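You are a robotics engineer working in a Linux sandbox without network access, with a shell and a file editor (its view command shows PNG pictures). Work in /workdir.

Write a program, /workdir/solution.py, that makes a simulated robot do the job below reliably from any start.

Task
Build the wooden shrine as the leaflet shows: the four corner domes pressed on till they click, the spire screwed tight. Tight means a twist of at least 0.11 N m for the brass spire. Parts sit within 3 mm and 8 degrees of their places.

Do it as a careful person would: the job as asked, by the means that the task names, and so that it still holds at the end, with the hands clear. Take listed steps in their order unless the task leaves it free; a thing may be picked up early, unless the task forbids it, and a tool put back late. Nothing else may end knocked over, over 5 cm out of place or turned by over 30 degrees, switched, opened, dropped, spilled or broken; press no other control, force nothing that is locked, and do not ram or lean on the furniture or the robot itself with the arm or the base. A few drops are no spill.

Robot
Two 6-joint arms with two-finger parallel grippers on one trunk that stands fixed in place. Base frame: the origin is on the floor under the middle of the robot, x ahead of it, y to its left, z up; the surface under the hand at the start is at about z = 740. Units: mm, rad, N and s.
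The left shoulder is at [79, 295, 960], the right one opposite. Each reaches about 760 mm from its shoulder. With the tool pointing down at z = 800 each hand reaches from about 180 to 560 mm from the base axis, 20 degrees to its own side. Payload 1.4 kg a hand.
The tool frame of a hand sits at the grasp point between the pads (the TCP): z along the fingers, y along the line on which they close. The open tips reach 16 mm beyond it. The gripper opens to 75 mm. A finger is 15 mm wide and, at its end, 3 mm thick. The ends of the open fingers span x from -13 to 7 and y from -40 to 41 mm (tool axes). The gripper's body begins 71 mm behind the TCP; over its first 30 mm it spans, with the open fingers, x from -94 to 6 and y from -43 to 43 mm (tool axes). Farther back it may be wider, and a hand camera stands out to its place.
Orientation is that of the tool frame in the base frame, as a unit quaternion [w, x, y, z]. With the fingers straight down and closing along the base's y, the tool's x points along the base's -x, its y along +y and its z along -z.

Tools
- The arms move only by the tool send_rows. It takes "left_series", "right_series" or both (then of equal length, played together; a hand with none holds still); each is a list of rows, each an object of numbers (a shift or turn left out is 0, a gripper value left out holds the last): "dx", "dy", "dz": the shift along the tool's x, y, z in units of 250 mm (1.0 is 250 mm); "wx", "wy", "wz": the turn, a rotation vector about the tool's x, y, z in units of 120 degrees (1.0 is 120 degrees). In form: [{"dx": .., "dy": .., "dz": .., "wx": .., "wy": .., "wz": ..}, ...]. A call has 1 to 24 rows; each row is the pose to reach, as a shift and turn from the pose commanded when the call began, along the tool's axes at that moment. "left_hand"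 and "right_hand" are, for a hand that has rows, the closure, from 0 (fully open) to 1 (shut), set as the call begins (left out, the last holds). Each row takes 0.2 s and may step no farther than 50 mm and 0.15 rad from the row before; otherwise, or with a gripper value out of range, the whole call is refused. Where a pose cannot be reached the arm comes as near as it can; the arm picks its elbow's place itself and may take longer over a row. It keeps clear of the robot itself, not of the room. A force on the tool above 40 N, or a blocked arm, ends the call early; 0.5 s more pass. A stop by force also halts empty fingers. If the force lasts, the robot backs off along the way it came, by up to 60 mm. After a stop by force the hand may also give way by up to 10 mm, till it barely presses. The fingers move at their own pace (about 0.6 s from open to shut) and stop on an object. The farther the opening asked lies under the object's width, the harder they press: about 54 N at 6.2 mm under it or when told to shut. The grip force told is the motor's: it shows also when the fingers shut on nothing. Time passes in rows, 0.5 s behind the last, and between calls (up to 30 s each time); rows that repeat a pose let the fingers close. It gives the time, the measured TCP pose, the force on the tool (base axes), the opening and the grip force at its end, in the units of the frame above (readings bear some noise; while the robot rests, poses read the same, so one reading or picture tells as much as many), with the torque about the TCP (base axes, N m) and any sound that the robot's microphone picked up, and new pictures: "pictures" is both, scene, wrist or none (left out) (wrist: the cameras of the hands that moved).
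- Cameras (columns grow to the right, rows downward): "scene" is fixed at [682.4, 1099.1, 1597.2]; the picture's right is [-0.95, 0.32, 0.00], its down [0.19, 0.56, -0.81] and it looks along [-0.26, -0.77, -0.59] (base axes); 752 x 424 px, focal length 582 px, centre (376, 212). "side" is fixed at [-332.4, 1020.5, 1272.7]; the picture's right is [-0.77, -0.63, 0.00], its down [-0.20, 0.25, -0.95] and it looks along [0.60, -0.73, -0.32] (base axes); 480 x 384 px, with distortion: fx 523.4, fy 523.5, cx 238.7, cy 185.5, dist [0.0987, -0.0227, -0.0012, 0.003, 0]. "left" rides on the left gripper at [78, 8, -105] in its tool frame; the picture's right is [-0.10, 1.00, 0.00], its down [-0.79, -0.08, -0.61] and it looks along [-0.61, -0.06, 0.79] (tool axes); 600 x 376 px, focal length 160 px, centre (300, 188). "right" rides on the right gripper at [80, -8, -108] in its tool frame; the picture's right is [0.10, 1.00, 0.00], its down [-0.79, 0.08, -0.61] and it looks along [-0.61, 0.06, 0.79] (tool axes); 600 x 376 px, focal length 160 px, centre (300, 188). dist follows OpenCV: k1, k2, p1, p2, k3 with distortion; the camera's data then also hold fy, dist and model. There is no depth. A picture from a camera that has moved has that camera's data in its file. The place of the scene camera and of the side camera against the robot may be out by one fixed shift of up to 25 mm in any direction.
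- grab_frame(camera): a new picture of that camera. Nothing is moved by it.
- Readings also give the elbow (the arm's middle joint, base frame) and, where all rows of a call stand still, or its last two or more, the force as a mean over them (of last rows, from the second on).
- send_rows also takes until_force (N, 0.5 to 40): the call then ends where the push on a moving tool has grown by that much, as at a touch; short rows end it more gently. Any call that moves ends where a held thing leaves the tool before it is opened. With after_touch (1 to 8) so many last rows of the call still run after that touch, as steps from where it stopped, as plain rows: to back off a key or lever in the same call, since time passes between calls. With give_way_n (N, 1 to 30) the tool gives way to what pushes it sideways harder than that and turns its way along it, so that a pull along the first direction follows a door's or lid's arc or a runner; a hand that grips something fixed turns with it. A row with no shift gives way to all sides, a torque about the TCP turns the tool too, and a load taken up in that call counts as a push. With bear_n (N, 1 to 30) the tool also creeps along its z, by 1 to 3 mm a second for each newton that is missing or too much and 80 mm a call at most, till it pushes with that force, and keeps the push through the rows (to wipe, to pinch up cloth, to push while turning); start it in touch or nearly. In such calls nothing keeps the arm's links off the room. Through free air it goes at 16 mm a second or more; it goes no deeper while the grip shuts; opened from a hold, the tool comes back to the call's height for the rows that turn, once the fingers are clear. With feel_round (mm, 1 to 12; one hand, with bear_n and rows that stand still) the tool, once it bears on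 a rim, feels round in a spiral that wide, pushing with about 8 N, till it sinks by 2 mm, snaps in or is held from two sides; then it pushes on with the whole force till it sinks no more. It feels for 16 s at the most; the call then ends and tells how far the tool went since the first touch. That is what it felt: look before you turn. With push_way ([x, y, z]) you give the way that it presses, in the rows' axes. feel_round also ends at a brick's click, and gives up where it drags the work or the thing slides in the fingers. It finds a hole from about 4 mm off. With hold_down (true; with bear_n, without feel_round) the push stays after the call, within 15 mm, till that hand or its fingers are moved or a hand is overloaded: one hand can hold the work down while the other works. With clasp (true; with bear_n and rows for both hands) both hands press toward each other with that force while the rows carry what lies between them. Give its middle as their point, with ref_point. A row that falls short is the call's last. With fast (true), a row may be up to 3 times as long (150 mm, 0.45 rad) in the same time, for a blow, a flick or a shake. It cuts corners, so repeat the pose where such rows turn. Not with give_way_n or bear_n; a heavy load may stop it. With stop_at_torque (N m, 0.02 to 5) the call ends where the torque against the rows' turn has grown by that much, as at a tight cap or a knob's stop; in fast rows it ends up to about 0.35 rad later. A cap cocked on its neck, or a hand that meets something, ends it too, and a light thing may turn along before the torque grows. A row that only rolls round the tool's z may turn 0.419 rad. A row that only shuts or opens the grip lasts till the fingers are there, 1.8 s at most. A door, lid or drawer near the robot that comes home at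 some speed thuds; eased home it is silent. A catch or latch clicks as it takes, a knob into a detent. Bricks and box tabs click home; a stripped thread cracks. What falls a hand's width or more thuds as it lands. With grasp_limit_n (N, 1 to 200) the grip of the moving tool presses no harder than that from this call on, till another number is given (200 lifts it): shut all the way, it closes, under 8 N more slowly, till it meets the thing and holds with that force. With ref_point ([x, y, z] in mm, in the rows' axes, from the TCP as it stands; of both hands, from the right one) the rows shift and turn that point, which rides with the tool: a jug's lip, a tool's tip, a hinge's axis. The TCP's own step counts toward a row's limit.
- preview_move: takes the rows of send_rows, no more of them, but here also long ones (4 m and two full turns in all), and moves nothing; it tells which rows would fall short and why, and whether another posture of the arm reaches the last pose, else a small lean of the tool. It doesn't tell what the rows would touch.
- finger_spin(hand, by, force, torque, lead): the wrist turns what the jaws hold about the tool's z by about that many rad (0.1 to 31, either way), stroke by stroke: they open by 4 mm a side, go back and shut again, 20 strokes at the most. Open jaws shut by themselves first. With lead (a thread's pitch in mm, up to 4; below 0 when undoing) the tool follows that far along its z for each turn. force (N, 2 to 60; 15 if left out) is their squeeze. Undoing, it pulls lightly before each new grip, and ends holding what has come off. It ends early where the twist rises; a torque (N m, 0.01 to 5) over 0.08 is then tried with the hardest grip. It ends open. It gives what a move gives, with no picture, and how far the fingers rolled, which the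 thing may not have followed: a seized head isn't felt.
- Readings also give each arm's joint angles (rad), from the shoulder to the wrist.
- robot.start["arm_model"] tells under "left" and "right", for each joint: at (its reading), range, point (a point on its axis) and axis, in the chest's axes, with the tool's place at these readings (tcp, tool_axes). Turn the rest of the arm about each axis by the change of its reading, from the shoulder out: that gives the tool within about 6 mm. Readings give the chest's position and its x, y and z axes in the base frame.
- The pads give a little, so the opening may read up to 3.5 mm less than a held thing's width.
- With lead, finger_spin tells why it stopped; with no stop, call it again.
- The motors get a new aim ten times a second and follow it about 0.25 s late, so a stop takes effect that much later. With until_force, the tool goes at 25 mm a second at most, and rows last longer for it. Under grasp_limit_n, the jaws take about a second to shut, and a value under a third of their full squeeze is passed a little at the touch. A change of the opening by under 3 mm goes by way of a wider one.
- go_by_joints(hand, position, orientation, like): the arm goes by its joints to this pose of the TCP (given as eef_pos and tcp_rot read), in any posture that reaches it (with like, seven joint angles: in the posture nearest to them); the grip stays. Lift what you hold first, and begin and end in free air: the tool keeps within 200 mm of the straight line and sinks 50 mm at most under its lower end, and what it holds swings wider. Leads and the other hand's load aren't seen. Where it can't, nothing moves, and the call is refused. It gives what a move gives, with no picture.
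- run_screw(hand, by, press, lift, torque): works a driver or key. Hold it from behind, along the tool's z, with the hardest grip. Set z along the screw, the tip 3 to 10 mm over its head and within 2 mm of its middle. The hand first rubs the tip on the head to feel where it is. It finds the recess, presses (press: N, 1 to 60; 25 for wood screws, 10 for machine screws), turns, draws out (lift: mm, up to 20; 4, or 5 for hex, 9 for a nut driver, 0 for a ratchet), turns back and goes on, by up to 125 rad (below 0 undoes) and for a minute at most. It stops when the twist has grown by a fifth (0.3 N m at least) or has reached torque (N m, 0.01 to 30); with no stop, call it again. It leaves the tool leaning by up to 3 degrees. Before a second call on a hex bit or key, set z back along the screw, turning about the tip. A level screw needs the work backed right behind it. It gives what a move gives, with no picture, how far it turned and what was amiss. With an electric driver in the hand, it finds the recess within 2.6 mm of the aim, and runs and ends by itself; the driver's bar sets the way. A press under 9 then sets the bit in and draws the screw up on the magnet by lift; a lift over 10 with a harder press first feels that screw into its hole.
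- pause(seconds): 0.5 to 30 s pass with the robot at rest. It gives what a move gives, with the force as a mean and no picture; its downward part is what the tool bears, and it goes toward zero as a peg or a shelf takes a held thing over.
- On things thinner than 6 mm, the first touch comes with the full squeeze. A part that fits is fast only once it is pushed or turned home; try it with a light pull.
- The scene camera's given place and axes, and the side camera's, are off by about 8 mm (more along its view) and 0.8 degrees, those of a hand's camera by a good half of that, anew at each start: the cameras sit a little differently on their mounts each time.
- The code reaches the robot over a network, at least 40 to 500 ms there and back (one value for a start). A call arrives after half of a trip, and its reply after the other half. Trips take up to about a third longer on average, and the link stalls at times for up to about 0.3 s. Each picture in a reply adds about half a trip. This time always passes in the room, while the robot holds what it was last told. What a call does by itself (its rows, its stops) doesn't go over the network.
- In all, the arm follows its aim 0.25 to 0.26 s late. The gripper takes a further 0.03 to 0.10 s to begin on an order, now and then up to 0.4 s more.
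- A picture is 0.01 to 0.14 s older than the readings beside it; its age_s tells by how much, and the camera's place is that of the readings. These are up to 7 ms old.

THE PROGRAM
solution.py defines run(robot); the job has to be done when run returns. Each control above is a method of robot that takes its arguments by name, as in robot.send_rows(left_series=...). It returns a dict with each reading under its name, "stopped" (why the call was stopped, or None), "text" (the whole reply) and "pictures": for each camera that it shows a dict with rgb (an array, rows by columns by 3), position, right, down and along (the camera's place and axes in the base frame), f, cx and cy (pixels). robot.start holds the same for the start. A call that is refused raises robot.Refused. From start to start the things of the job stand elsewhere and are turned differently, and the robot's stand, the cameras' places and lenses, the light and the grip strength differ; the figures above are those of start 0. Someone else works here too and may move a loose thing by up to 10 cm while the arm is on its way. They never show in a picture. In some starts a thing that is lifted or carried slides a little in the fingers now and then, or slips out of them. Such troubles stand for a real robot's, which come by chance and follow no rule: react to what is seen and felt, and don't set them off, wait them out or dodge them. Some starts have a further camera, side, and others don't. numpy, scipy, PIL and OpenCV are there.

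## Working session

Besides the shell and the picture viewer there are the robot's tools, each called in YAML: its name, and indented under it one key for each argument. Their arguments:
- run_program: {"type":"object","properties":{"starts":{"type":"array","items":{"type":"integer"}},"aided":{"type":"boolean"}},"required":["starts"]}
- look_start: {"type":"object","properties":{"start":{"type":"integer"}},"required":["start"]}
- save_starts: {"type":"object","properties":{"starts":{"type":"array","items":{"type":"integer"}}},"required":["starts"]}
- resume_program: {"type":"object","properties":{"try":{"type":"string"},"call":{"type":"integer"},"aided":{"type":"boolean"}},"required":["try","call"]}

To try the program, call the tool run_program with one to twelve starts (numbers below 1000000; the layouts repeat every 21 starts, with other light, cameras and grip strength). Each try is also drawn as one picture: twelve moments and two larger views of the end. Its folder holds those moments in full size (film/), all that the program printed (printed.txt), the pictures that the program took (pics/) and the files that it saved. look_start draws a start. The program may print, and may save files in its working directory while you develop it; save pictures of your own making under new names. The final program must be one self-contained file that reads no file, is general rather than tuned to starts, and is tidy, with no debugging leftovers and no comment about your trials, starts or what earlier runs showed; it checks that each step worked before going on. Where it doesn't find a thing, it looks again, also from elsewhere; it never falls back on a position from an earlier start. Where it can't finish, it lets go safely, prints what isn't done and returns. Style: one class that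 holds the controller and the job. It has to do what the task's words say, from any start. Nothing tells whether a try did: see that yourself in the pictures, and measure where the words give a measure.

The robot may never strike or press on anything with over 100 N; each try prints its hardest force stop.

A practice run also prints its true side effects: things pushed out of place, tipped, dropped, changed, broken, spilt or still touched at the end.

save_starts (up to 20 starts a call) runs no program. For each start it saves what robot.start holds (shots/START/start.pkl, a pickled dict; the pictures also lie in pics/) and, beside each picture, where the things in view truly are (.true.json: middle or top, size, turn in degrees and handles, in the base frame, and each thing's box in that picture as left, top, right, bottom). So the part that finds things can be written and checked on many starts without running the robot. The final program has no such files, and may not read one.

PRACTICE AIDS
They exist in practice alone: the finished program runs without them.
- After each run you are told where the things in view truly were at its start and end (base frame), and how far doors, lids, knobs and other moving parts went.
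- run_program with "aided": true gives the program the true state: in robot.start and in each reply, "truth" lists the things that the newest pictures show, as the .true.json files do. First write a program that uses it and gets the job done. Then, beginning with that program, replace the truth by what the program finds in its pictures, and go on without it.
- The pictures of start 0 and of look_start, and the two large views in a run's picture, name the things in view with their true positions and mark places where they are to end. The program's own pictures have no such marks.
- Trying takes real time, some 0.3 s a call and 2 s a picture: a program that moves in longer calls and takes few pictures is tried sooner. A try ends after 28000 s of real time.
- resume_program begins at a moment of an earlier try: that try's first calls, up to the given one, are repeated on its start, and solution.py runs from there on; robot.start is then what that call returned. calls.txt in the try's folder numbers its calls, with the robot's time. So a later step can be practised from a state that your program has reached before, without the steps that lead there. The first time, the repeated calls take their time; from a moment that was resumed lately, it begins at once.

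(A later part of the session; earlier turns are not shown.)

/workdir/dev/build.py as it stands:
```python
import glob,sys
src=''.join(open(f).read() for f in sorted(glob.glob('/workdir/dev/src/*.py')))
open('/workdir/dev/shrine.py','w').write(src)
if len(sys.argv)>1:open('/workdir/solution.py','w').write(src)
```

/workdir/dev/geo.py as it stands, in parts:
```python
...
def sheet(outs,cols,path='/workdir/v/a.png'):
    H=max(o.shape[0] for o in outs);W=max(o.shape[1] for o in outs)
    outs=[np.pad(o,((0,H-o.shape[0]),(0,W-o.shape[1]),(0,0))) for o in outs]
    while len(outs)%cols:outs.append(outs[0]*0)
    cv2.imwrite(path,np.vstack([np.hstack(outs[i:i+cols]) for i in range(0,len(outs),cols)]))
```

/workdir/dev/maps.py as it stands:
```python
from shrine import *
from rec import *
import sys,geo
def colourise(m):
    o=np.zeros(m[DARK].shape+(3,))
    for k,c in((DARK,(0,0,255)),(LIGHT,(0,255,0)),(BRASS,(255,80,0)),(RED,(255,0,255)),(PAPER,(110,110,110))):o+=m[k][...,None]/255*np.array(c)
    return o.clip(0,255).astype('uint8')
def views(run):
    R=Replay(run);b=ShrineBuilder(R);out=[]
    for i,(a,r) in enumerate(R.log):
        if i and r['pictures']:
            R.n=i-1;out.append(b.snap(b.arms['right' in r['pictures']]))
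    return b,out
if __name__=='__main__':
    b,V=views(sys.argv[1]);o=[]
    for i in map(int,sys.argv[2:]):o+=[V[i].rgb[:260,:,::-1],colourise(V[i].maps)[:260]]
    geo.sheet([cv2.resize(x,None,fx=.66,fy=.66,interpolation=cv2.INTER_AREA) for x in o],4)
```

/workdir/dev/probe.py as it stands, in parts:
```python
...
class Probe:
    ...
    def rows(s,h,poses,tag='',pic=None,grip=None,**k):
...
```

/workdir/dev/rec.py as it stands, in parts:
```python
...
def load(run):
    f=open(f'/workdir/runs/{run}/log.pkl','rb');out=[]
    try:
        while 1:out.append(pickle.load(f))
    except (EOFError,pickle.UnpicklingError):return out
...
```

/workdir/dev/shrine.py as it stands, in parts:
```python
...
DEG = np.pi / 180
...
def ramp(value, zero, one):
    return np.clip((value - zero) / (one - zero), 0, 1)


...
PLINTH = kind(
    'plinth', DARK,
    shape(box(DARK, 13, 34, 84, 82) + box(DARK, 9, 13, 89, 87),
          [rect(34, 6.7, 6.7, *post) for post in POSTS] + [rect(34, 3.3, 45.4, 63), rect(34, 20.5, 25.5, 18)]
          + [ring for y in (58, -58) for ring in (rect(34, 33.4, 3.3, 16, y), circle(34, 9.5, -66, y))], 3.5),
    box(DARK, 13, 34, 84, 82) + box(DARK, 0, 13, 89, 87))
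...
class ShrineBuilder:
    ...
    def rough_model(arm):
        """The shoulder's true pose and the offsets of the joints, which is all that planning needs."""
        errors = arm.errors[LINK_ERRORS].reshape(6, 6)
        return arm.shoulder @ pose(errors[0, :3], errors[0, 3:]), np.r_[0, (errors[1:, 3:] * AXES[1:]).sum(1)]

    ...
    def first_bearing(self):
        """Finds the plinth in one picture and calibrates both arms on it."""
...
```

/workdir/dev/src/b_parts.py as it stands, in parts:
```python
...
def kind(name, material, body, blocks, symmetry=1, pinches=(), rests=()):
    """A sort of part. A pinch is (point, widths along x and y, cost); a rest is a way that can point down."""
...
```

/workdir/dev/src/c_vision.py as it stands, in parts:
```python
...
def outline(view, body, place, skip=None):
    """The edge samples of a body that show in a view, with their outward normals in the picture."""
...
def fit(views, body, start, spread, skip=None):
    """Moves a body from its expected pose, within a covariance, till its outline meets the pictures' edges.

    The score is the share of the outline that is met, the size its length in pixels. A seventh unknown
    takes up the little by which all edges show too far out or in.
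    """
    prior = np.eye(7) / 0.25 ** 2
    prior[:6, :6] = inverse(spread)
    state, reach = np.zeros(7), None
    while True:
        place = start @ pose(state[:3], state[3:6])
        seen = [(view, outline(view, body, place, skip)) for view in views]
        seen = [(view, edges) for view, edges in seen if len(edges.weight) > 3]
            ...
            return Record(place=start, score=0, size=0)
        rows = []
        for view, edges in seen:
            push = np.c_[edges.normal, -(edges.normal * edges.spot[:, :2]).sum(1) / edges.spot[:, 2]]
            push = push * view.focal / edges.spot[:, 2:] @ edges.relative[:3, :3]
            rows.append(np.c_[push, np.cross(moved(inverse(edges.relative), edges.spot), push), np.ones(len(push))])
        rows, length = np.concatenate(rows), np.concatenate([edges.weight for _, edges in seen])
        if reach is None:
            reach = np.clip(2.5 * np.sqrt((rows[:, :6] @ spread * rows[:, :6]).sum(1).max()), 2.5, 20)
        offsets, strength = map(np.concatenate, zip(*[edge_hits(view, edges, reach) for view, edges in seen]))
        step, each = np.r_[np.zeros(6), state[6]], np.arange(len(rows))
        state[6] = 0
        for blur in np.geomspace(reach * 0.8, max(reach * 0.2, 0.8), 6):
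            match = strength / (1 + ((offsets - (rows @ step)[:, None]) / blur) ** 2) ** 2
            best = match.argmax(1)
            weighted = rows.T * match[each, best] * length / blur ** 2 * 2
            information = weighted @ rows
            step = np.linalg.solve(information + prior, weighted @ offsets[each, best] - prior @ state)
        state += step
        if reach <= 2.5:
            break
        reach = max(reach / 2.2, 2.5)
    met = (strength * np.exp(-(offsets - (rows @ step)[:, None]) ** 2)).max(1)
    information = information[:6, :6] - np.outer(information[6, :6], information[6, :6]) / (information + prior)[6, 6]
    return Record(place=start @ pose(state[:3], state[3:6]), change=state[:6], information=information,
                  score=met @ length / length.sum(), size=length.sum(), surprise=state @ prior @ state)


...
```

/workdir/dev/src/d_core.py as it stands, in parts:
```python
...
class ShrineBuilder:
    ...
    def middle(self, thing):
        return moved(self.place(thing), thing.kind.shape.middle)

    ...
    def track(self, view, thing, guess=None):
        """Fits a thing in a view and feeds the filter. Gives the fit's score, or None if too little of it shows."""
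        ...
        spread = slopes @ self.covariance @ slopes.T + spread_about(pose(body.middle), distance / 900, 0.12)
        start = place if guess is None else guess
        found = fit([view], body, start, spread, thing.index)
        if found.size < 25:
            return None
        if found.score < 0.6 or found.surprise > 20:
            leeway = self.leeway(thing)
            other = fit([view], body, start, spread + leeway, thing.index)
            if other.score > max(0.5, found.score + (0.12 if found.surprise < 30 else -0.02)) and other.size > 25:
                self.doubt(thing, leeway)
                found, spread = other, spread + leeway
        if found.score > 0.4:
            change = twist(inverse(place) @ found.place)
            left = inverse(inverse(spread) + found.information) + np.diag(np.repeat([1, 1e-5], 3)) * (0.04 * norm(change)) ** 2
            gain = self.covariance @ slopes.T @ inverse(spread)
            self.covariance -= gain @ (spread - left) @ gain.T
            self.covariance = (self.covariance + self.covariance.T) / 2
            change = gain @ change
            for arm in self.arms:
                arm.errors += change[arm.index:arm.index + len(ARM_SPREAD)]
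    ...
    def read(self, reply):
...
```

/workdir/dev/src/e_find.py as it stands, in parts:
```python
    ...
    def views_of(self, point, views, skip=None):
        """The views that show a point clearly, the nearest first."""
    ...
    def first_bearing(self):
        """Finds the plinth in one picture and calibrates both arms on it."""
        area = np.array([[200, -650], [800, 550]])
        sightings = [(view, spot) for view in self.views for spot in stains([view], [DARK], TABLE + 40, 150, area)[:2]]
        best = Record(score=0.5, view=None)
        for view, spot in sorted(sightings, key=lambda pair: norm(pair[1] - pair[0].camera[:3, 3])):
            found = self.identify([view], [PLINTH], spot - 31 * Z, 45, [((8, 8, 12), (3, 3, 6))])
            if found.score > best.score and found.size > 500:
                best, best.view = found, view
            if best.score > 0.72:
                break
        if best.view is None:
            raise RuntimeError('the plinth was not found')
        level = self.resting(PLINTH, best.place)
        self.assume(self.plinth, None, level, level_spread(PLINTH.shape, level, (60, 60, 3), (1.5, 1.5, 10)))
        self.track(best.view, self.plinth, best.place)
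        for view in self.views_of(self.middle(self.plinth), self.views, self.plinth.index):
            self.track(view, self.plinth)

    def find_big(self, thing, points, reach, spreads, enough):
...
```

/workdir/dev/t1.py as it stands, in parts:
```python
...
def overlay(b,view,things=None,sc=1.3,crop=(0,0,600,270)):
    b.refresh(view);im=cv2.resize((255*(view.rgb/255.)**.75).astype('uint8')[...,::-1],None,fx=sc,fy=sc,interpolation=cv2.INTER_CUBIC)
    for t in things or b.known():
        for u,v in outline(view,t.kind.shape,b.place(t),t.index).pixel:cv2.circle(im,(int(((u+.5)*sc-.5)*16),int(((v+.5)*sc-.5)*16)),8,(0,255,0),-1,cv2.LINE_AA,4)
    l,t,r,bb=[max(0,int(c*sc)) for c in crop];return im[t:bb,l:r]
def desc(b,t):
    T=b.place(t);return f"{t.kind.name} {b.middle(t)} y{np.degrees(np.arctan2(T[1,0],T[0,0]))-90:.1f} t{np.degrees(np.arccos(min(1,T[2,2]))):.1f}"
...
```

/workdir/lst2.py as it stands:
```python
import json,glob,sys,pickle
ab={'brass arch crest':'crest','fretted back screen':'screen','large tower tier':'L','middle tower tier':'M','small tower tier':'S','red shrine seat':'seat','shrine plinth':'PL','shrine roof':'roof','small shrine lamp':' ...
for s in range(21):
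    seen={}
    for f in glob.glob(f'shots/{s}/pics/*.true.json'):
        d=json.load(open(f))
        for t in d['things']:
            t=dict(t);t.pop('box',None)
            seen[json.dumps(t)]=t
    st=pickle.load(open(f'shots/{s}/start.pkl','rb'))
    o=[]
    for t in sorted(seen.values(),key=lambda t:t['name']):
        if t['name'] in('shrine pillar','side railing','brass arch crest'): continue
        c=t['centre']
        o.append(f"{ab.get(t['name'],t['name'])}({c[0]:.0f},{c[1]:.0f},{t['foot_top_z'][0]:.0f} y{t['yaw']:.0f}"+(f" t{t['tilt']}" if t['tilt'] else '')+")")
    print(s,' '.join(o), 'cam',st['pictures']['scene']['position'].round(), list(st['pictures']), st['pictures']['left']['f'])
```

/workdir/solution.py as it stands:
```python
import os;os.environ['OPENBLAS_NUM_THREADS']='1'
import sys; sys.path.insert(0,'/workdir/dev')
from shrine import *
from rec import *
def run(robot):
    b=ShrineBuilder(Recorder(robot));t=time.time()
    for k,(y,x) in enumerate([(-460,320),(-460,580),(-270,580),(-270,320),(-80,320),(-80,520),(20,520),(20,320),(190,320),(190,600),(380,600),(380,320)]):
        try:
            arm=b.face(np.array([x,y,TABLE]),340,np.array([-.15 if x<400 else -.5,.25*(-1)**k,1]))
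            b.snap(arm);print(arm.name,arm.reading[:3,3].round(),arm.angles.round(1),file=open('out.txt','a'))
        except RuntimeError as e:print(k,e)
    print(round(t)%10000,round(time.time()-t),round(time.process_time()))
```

View /workdir/start0/pics/000_scene.png

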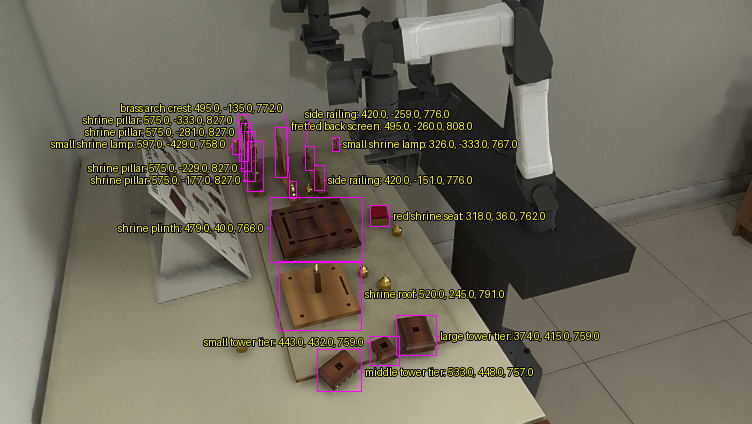

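```bash
cd /workdir; python3 lst2.py | sed 's/ cam .*//' ; cd dev; cat > t2.py <<'E'
from t1 import *
s=sys.argv[1]
run=glob.glob(f'../runs/01[67]_start{s}')[0].split('/')[-1]
b,V=views(run);b.views=V
ot=b.track
def tr(view,thing,guess=None):
    r=ot(view,thing,guess);print([i for i,v in enumerate(V) if v is view],view.arm.name,thing.kind.name,r and round(r,2),desc(b,thing),b.rough_model(view.arm)[1]/DEG);return r
b.track=tr
b.first_bearing()
geo.sheet([overlay(b,V[i],sc=1.1) for i in range(2,10)],2)
E
python3 build.py; python3 t2.py 11
```

```text
0 screen(495,-260,752 y-90) L(374,415,749 y-98) M(533,448,740 y25 t13) seat(318,36,749 y-103) PL(479,40,749 y-90) roof(520,245,749 y-90) lamp(597,-429,740 y-32) lamp(326,-333,749 y8) S(443,432,749 y99)
1 screen(495,-410,752 y-90) L(326,247,749 y28) M(390,79,749 y-84) seat(256,-344,740 y85) PL(479,-110,749 y-90) roof(520,95,749 y-90) lamp(433,-229,749 y169) lamp(650,-473,740 y-6) S(453,236,749 y163)
2 screen(545,-410,752 y-90) L(679,231,740 y28 t8) M(315,212,740 y66 t9) seat(605,-142,749 y-125) PL(378,-118,740 y-85 t3) roof(570,95,749 y-90) lamp(322,-342,740 y80) lamp(456,-565,740 y-41) S(583,314,740 y70 t10)
3 screen(495,-460,752 y-90) L(405,2,749 y-85) M(481,250,740 y-110 t12) seat(263,-489,740 y-180) PL(479,-160,749 y-90) roof(520,45,749 y-90) lamp(374,-276,749 y-47) lamp(256,-242,740 y-141) S(400,105,749 y-90)
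4 screen(495,-310,752 y-90) L(594,429,740 y31 t6) M(391,400,740 y164 t14) seat(266,-9,740 y-76 t15) PL(486,-35,749 y-103) roof(520,195,749 y-90) lamp(457,-393,749 y66) lamp(622,-278,740 y105) S(270,194,740 y-135 t11)
5 screen(545,-310,752 y-90) L(639,402,740 y151 t10) M(488,336,749 y-180) seat(326,-82,740 y-119 t13) PL(529,-10,749 y-90) roof(570,195,749 y-90) lamp(349,-378,749 y21) lamp(385,-167,749 y-16) S(374,-5,749 y-99)
6 screen(445,-460,752 y-90) L(501,244,740 y-122 t10) M(681,170,740 y32) seat(348,-550,749 y-97) PL(429,-160,749 y-90) roof(380,40,749 y17) lamp(211,-225,740 y146) lamp(415,-579,740 y-154) S(312,212,749 y-65)
7 screen(445,-310,752 y-90) L(450,409,740 y-58 t8) M(622,282,740 y78) seat(318,-334,749 y42) PL(429,-10,749 y-90) roof(457,236,749 y83) lamp(210,-81,740 y-20) lamp(287,17,749 y42) S(307,338,749 y20)
8 screen(495,-460,752 y-90) L(567,221,749 y23) M(442,176,749 y178) seat(279,-449,740 y-47 t14) PL(479,-160,749 y-90) roof(520,45,749 y-90) lamp(373,-340,749 y35) lamp(529,-513,749 y170) S(326,209,749 y175)
9 screen(495,-360,752 y-90) L(551,335,749 y-111) M(291,99,749 y-162) seat(280,-369,740 y46 t14) PL(368,-61,749 y97) roof(520,145,749 y-90) lamp(428,-535,740 y70) lamp(390,-420,749 y-22) S(570,-74,749 y38)
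10 screen(445,-260,752 y-90) L(670,288,740 y-8) M(387,419,749 y166) seat(294,-51,749 y79) PL(429,40,749 y-90) roof(467,220,749 y-8) lamp(587,-321,736 y91 t87) lamp(208,-12,740 y-116) S(278,377,749 y52)
11 screen(495,-360,752 y-90) L(631,337,740 y90 t11) M(451,308,749 y-127) seat(364,-40,749 y6) PL(500,-93,749 y-179) roof(520,145,749 y-90) lamp(327,-414,749 y-56) lamp(364,-144,749 y-10) S(356,261,749 y-145)
12 screen(445,-460,752 y-90) L(453,270,740 y151 t7) M(245,189,749 y-74) seat(292,-191,749 y-176) PL(429,-160,749 y-90) roof(470,45,749 y-90) lamp(406,-571,740 y-19) lamp(305,-534,749 y119) S(351,166,749 y-126)
13 screen(495,-410,752 y-90) L(664,192,740 y-56) M(421,247,749 y-30) seat(344,-226,749 y85) PL(479,-110,749 y-90) roof(520,95,749 y-90) lamp(516,-495,749 y-31) lamp(460,-224,749 y-62) S(405,116,749 y56)
14 screen(543,-404,752 y-90) L(512,278,749 y79) M(323,196,740 y60 t10) seat(667,-556,740 y173) PL(529,-103,749 y-90) roof(571,101,749 y-90) lamp(414,-136,749 y31) lamp(394,-536,736 y-18 t87) S(394,55,749 y-85)
15 screen(545,-310,752 y-90) L(774,290,740 y97) M(359,309,749 y-22) seat(385,-60,749 y-4) PL(529,-10,749 y-90) roof(570,195,749 y-90) lamp(511,-442,740 y180) lamp(307,-164,734 y-88 t87) S(389,20,749 y-152)
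16 screen(495,-310,752 y-90) L(562,372,749 y77) M(600,265,749 y8) seat(478,-472,740 y170) PL(479,-10,749 y-90) roof(338,326,749 y-24) lamp(336,-325,749 y-17) lamp(388,-211,749 y72) S(297,50,749 y-96)
17 screen(495,-410,752 y-90) L(579,261,749 y83) M(397,117,749 y-107) seat(420,-532,740 y158 t18) PL(479,-110,749 y-90) roof(520,95,749 y-90) lamp(529,-335,749 y-169) lamp(507,-497,749 y-45) S(329,176,749 y1)
18 screen(495,-410,752 y-90) L(605,306,740 y137 t8) M(315,250,749 y-87) seat(316,-229,749 y142) PL(479,-110,749 y-90) roof(520,95,749 y-90) lamp(462,-339,749 y-135) lamp(426,-529,740 y-98) S(272,-95,740 y-68 t13)
19 screen(495,-260,752 y-90) L(474,437,749 y142) M(393,232,749 y-4) seat(302,-132,749 y134) PL(479,40,749 y-90) roof(520,245,749 y-90) lamp(646,-208,740 y-39) lamp(459,-211,749 y-94) S(650,343,740 y-78)
20 screen(495,-310,752 y-90) L(715,269,740 y-84) M(360,316,749 y-2) seat(266,150,740 y-30 t10) PL(479,-10,749 y-90) roof(520,195,749 y-90) lamp(559,-175,749 y106) lamp(410,-428,740 y44) S(344,-29,749 y152)
[7] right plinth 0.9 plinth [509.7 -87.  770.5] y-177.9 t0.3 [ 0.  -0.1 -0.1 -1.  -0.  -0.1]
[2] right plinth 0.93 plinth [500.2 -88.7 770.5] y-178.5 t0.8 [ 0.  -0.5  0.2 -0.4  1.2 -0.7]
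[5] right plinth 0.91 plinth [504.5 -85.4 770.3] y-178.5 t0.7 [ 0.  -0.2 -0.1 -1.3  1.3 -0.8]
[7] right plinth 0.9 plinth [503.1 -85.  770.3] y-178.4 t0.7 [ 0.  -0.2 -0.  -1.3  1.4 -0.8]
[9] left plinth 0.43 plinth [507.1 -88.4 770.2] y-178.9 t0.8 [ 0.  -0.3 -0.   0.1  0.9  0.5]
[4] left plinth 0.94 plinth [506.2 -88.1 770.2] y-179.6 t1.1 [ 0.   0.2  0.3 -0.7 -0.1 -0.3]
[6] left plinth 0.91 plinth [497.7 -84.9 770.2] y-179.6 t0.8 [ 0.   0.3  0.4 -1.   0.1 -0.1]
[3] right plinth 0.85 plinth [502.  -83.8 769.1] y-178.7 t0.5 [ 0.   0.2  0.6 -1.5  1.3 -0. ]
[1] right plinth 0.76 plinth [501.4 -84.8 769.2] y-178.4 t0.7 [ 0.   0.4 -0.3 -1.   1.1  0.1]
[8] left plinth 0.81 plinth [502.8 -87.7 768.6] y-178.7 t0.7 [ 0.   0.8  2.4 -3.5  0.1  0.5]
[10] left plinth 0.85 plinth [502.8 -85.7 768.7] y-178.3 t0.6 [ 0.  -0.   2.7 -3.3  0.3  0.9]
```

View /workdir/v/a.png

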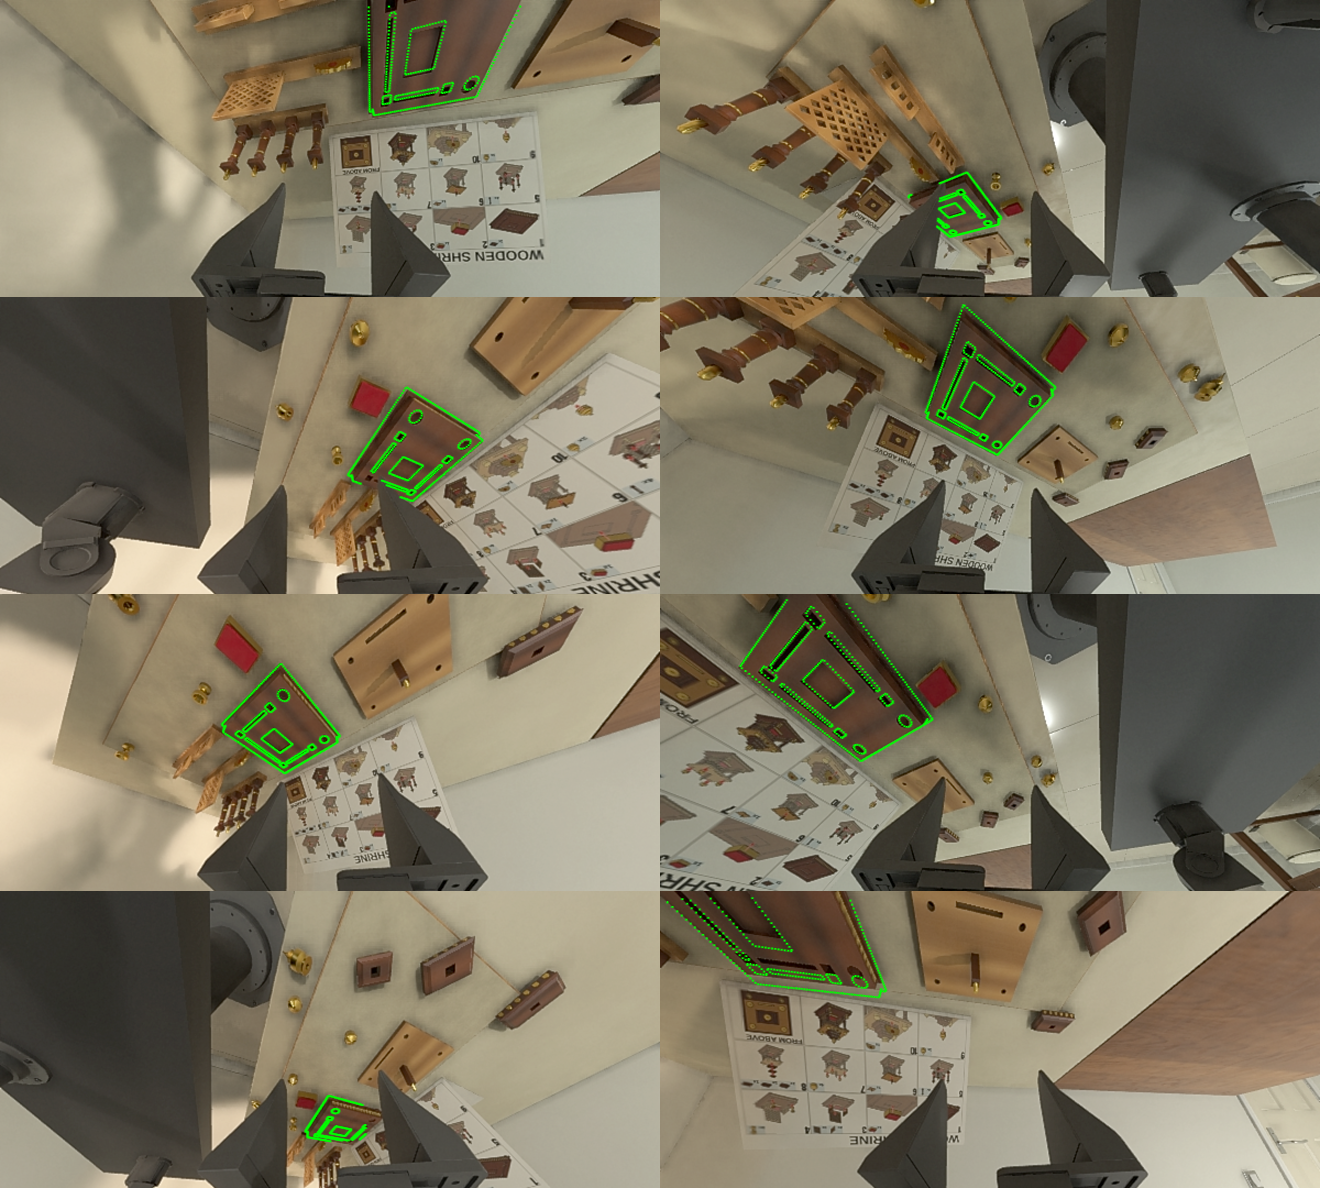

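```bash
cd /workdir/dev; python3 - <<'E'
import re
p='src/c_vision.py';s=open(p).read()
s=s.replace("""            reach = np.clip(2.5 * np.sqrt((rows[:, :6] @ spread * rows[:, :6]).sum(1).max()), 2.5, 20)
""","""            reach = searched = np.clip(2.5 * np.sqrt((rows[:, :6] @ spread * rows[:, :6]).sum(1).max()), 2.5, 20)
""")
s=s.replace("""size=length.sum(), surprise=state @ prior @ state)""","""size=length.sum(), surprise=state @ prior @ state,
                  needed=0.4 + 0.25 * ramp(searched, 3, 15))""")
s=s.replace("""    The score is the share of the outline that is met, the size its length in pixels. A seventh unknown
    takes up the little by which all edges show too far out or in.""","""    The score is the share of the outline that is met, the size its length in pixels; a wider search needs a
    higher score. A seventh unknown takes up the little by which all edges show too far out or in.""")
open(p,'w').write(s)
p='src/d_core.py';s=open(p).read()
s=s.replace("if other.score > max(0.5, found.score + (0.12 if found.surprise < 30 else -0.02)) and other.size > 25:","if other.size > 25 and other.score > max(other.needed, found.score + (0.12 if found.surprise < 30 else -0.02)):")
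s=s.replace("if found.score > 0.4:","if found.score > found.needed:")
open(p,'w').write(s)
p='src/e_find.py';s=open(p).read()
s=s.replace("""        for view in self.views_of(self.middle(self.plinth), self.views, self.plinth.index):
            self.track(view, self.plinth)
""","""        views = self.views_of(self.middle(self.plinth), self.views, self.plinth.index)
        views.sort(key=lambda view: -len(outline(view, PLINTH.shape, level, self.plinth.index).weight))
        for _ in range(2):
            views = [view for view in views if view is not best.view and (self.track(view, self.plinth) or 0) < 0.65]
""")
open(p,'w').write(s)
E
python3 build.py; (python3 t1.py 1 4 6 9 10 11 > /tmp/o1 &  python3 t1.py 14 15 17 18 19 2 16 > /tmp/o2; wait); cat /tmp/o1 /tmp/o2
```

```text
the roof was not found
1 21 pl0.91 bo0.17 bo0.40 bo0.06 pl0.70 ro0.44 ro0.14 ro0.10
    plinth [ 483.8 -126.2  770.3] y-92.0 t0.1 [479.0, -110.0, 766.0] -90.0
    back screen [ 489.  -427.8  808.1] y-92.0 t0.1 [495.0, -410.0, 808.0] -90.0
4 20 pl0.23 pl0.91 bo0.09 bo0.48 bo0.12 pl0.88 ro0.57 ro0.15 ro0.07 le0.37
    plinth [488.6 -33.8 770. ] y-103.4 t0.0 [486.0, -35.0, 766.0] -103.0
    roof [520.7 197.6 791.3] y-89.8 t0.1 [520.0, 195.0, 791.0] -90.0
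    back screen [ 496.9 -308.9  808.2] y-90.0 t0.1 [495.0, -310.0, 808.0] -90.0
6 14 pl0.96 bo0.09 bo0.52 pl0.90 ro0.65 ro0.16 ro0.06 le0.54
    plinth [ 434.9 -160.6  770.1] y-90.1 t0.1 [429.0, -160.0, 766.0] -90.0
    roof [386.1  40.1 791.3] y16.5 t0.1 [380.0, 40.0, 791.0] 17.0
    back screen [ 449.4 -461.   808.1] y-90.3 t0.1 [445.0, -460.0, 808.0] -90.0
9 19 pl0.35 pl0.91 bo0.10 bo0.47 bo0.10 pl0.87 ro0.57 ro0.16 ro0.11 le0.49
    plinth [372.4 -67.4 769. ] y-263.7 t0.2 [368.0, -61.0, 766.0] 97.0
    roof [527.6 137.3 791. ] y-90.6 t0.1 [520.0, 145.0, 791.0] -90.0
    back screen [ 494.6 -369.5  808. ] y-90.9 t0.0 [495.0, -360.0, 808.0] -90.0
the board was not found
10 5 pl0.21 pl0.62 pl0.86 bo0.10 bo0.17
    plinth [417.2  32.5 769.6] y-90.9 t0.8 [429.0, 40.0, 766.0] -90.0
11 20 pl0.10 pl0.89 bo0.14 bo0.50 pl0.89 ro0.64 ro0.16 ro0.10 le0.54
    plinth [507.4 -89.5 770. ] y-178.6 t0.1 [500.0, -93.0, 766.0] -179.0
    roof [524.9 150.1 791.3] y-89.6 t0.0 [520.0, 145.0, 791.0] -90.0
    back screen [ 503.2 -356.2  808.2] y-89.8 t0.1 [495.0, -360.0, 808.0] -90.0
14 13 pl0.78 bo0.21 bo0.41 bo0.14 pl0.83 ro0.79 le0.46
    plinth [ 513.5 -108.2  770.2] y-90.7 t0.1 [529.0, -103.0, 766.0] -90.0
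    roof [556.5  97.4 791.2] y-90.7 t0.1 [571.0, 101.0, 791.0] -90.0
    back screen [ 525.9 -408.8  808.1] y-90.8 t0.2 [543.0, -404.0, 808.0] -90.0
15 19 pl0.12 pl0.93 bo0.17 bo0.47 pl0.87 ro0.58 ro0.10 ro0.15 le0.56
    plinth [533.1 -10.1 770.2] y-90.1 t0.2 [529.0, -10.0, 766.0] -90.0
    roof [573.1 196.1 791.4] y-89.9 t0.1 [570.0, 195.0, 791.0] -90.0
    back screen [ 549.1 -310.7  808.1] y-90.2 t0.1 [545.0, -310.0, 808.0] -90.0
17 15 pl0.86 bo0.18 bo0.33 pl0.83 ro0.61 ro0.13 le0.59
    plinth [ 466.5 -114.8  770.3] y-90.4 t0.2 [479.0, -110.0, 766.0] -90.0
    roof [507.6  90.6 791.4] y-90.4 t0.1 [520.0, 95.0, 791.0] -90.0
    back screen [ 481.  -415.3  808. ] y-90.5 t0.2 [495.0, -410.0, 808.0] -90.0
18 18 pl0.93 bo0.20 bo0.44 bo0.06 pl0.86 ro0.64 ro0.08 ro0.13 le0.54
    plinth [ 466.8 -112.   770.2] y-90.1 t0.1 [479.0, -110.0, 766.0] -90.0
    roof [507.1  93.9 791.3] y-90.1 t0.2 [520.0, 95.0, 791.0] -90.0
    back screen [ 481.6 -412.   808. ] y-90.2 t0.1 [495.0, -410.0, 808.0] -90.0
19 18 pl0.88 bo0.07 bo0.58 pl0.89 ro0.56 ro0.15 ro0.13 le0.46
    plinth [473.4  44.9 770.2] y-89.5 t0.1 [479.0, 40.0, 766.0] -90.0
    roof [512.3 251.  791.3] y-89.5 t0.1 [520.0, 245.0, 791.0] -90.0
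    back screen [ 491.6 -256.1  808.2] y-89.8 t0.1 [495.0, -260.0, 808.0] -90.0
2 21 pl0.90 bo0.19 bo0.52 bo0.17 pl0.91 ro0.70 ro0.15 ro0.08 le0.55
    plinth [ 377.8 -120.6  766.6] y-84.8 t3.3 [378.0, -118.0, 762.0] -85.0
    roof [570.6  92.8 791.2] y-90.2 t0.2 [570.0, 95.0, 791.0] -90.0
    back screen [ 545.1 -412.5  808. ] y-90.3 t0.1 [545.0, -410.0, 808.0] -90.0
16 19 pl0.29 pl0.93 bo0.12 bo0.53 bo0.17 pl0.91 ro0.68 ro0.16 ro0.12 le0.54
    plinth [477.3 -10.7 770.4] y-90.4 t0.1 [479.0, -10.0, 766.0] -90.0
    roof [337.1 326.1 792.4] y-23.7 t0.4 [338.0, 326.0, 791.0] -24.0
    back screen [ 491.1 -311.1  808. ] y-90.3 t0.1 [495.0, -310.0, 808.0] -90.0
```

```bash
cd /workdir/dev; python3 - <<'E'
import pickle,glob
print({tuple(round(v) for v in pickle.load(open(f,'rb'))['chest position']) for f in glob.glob('../shots/*/start.pkl')})
E
sed -i 's/^b.first_bearing()/b.first_bearing()\ntry:b.find_board()\nexcept RuntimeError as e:print(e)/; s/sc=1.1) for i in range(2,10)\],2/sc=.8) for i in range(12)],3/' t2.py; python3 t2.py 1
```

```text
{(0, 0, 960)}
[5] right plinth 0.92 plinth [ 481.  -117.4  770.7] y-93.8 t0.2 [ 0.   0.3  0.2  0.8 -0.3  0.1]
[7] left plinth 0.59 plinth [ 481.  -117.4  770.7] y-93.8 t0.2 [0. 0. 0. 0. 0. 0.]
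[10] left plinth 0.68 plinth [ 478.4 -138.3  769.7] y-93.4 t2.1 [ 0.  -1.  -0.6  0.3  1.7 -0.3]
[6] left plinth 0.96 plinth [ 475.8 -138.2  770.9] y-94.6 t2.9 [ 0.   1.5  0.2 -3.7 -2.2 -1.4]
[1] right plinth 0.73 plinth [ 478.4 -132.3  770.3] y-93.4 t2.4 [ 0.   0.1  0.3  2.7 -0.4  2. ]
[0] right plinth 0.8 plinth [ 479.2 -134.2  769.5] y-92.7 t2.1 [0.  0.6 0.5 2.  0.4 3.3]
[4] right plinth 0.81 plinth [ 481.5 -135.3  769.7] y-92.3 t2.0 [0.  0.2 0.4 1.7 1.5 4. ]
[3] right plinth 0.8 plinth [ 488.6 -134.2  768.5] y-92.7 t2.0 [0.  0.6 0.3 0.9 1.5 3.9]
[2] right plinth 0.9 plinth [ 487.3 -134.1  768.7] y-92.8 t2.2 [0.  0.6 0.2 0.8 1.5 3.8]
[8] left plinth 0.92 plinth [ 485.6 -130.3  768.7] y-92.0 t1.7 [ 0.   1.7  0.3 -4.3 -0.2  0.2]
[7] left plinth 0.92 plinth [ 481.3 -128.9  768.8] y-91.7 t1.8 [ 0.   2.3  0.5 -4.1 -0.1  0.2]
[1] right board 0.42 board [ 493.6 -394.3  757. ] y-91.6 t0.0 [0.  0.5 0.5 0.8 1.5 3.9]
[2] right board 0.33 board [ 493.6 -394.3  757. ] y-91.6 t0.0 [0.  0.5 0.5 0.8 1.5 3.9]
[3] right board 0.78 board [ 493.2 -391.7  757. ] y-91.8 t0.1 [0.  0.4 0.9 0.3 1.6 4. ]
[0] right board 0.78 board [ 493.6 -391.1  757. ] y-91.9 t0.1 [0.  0.5 0.7 0.3 1.6 4. ]
[6] left board 0.63 board [ 493.6 -391.1  757. ] y-91.8 t0.1 [ 0.   2.1  0.6 -3.5  0.2 -0. ]
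```

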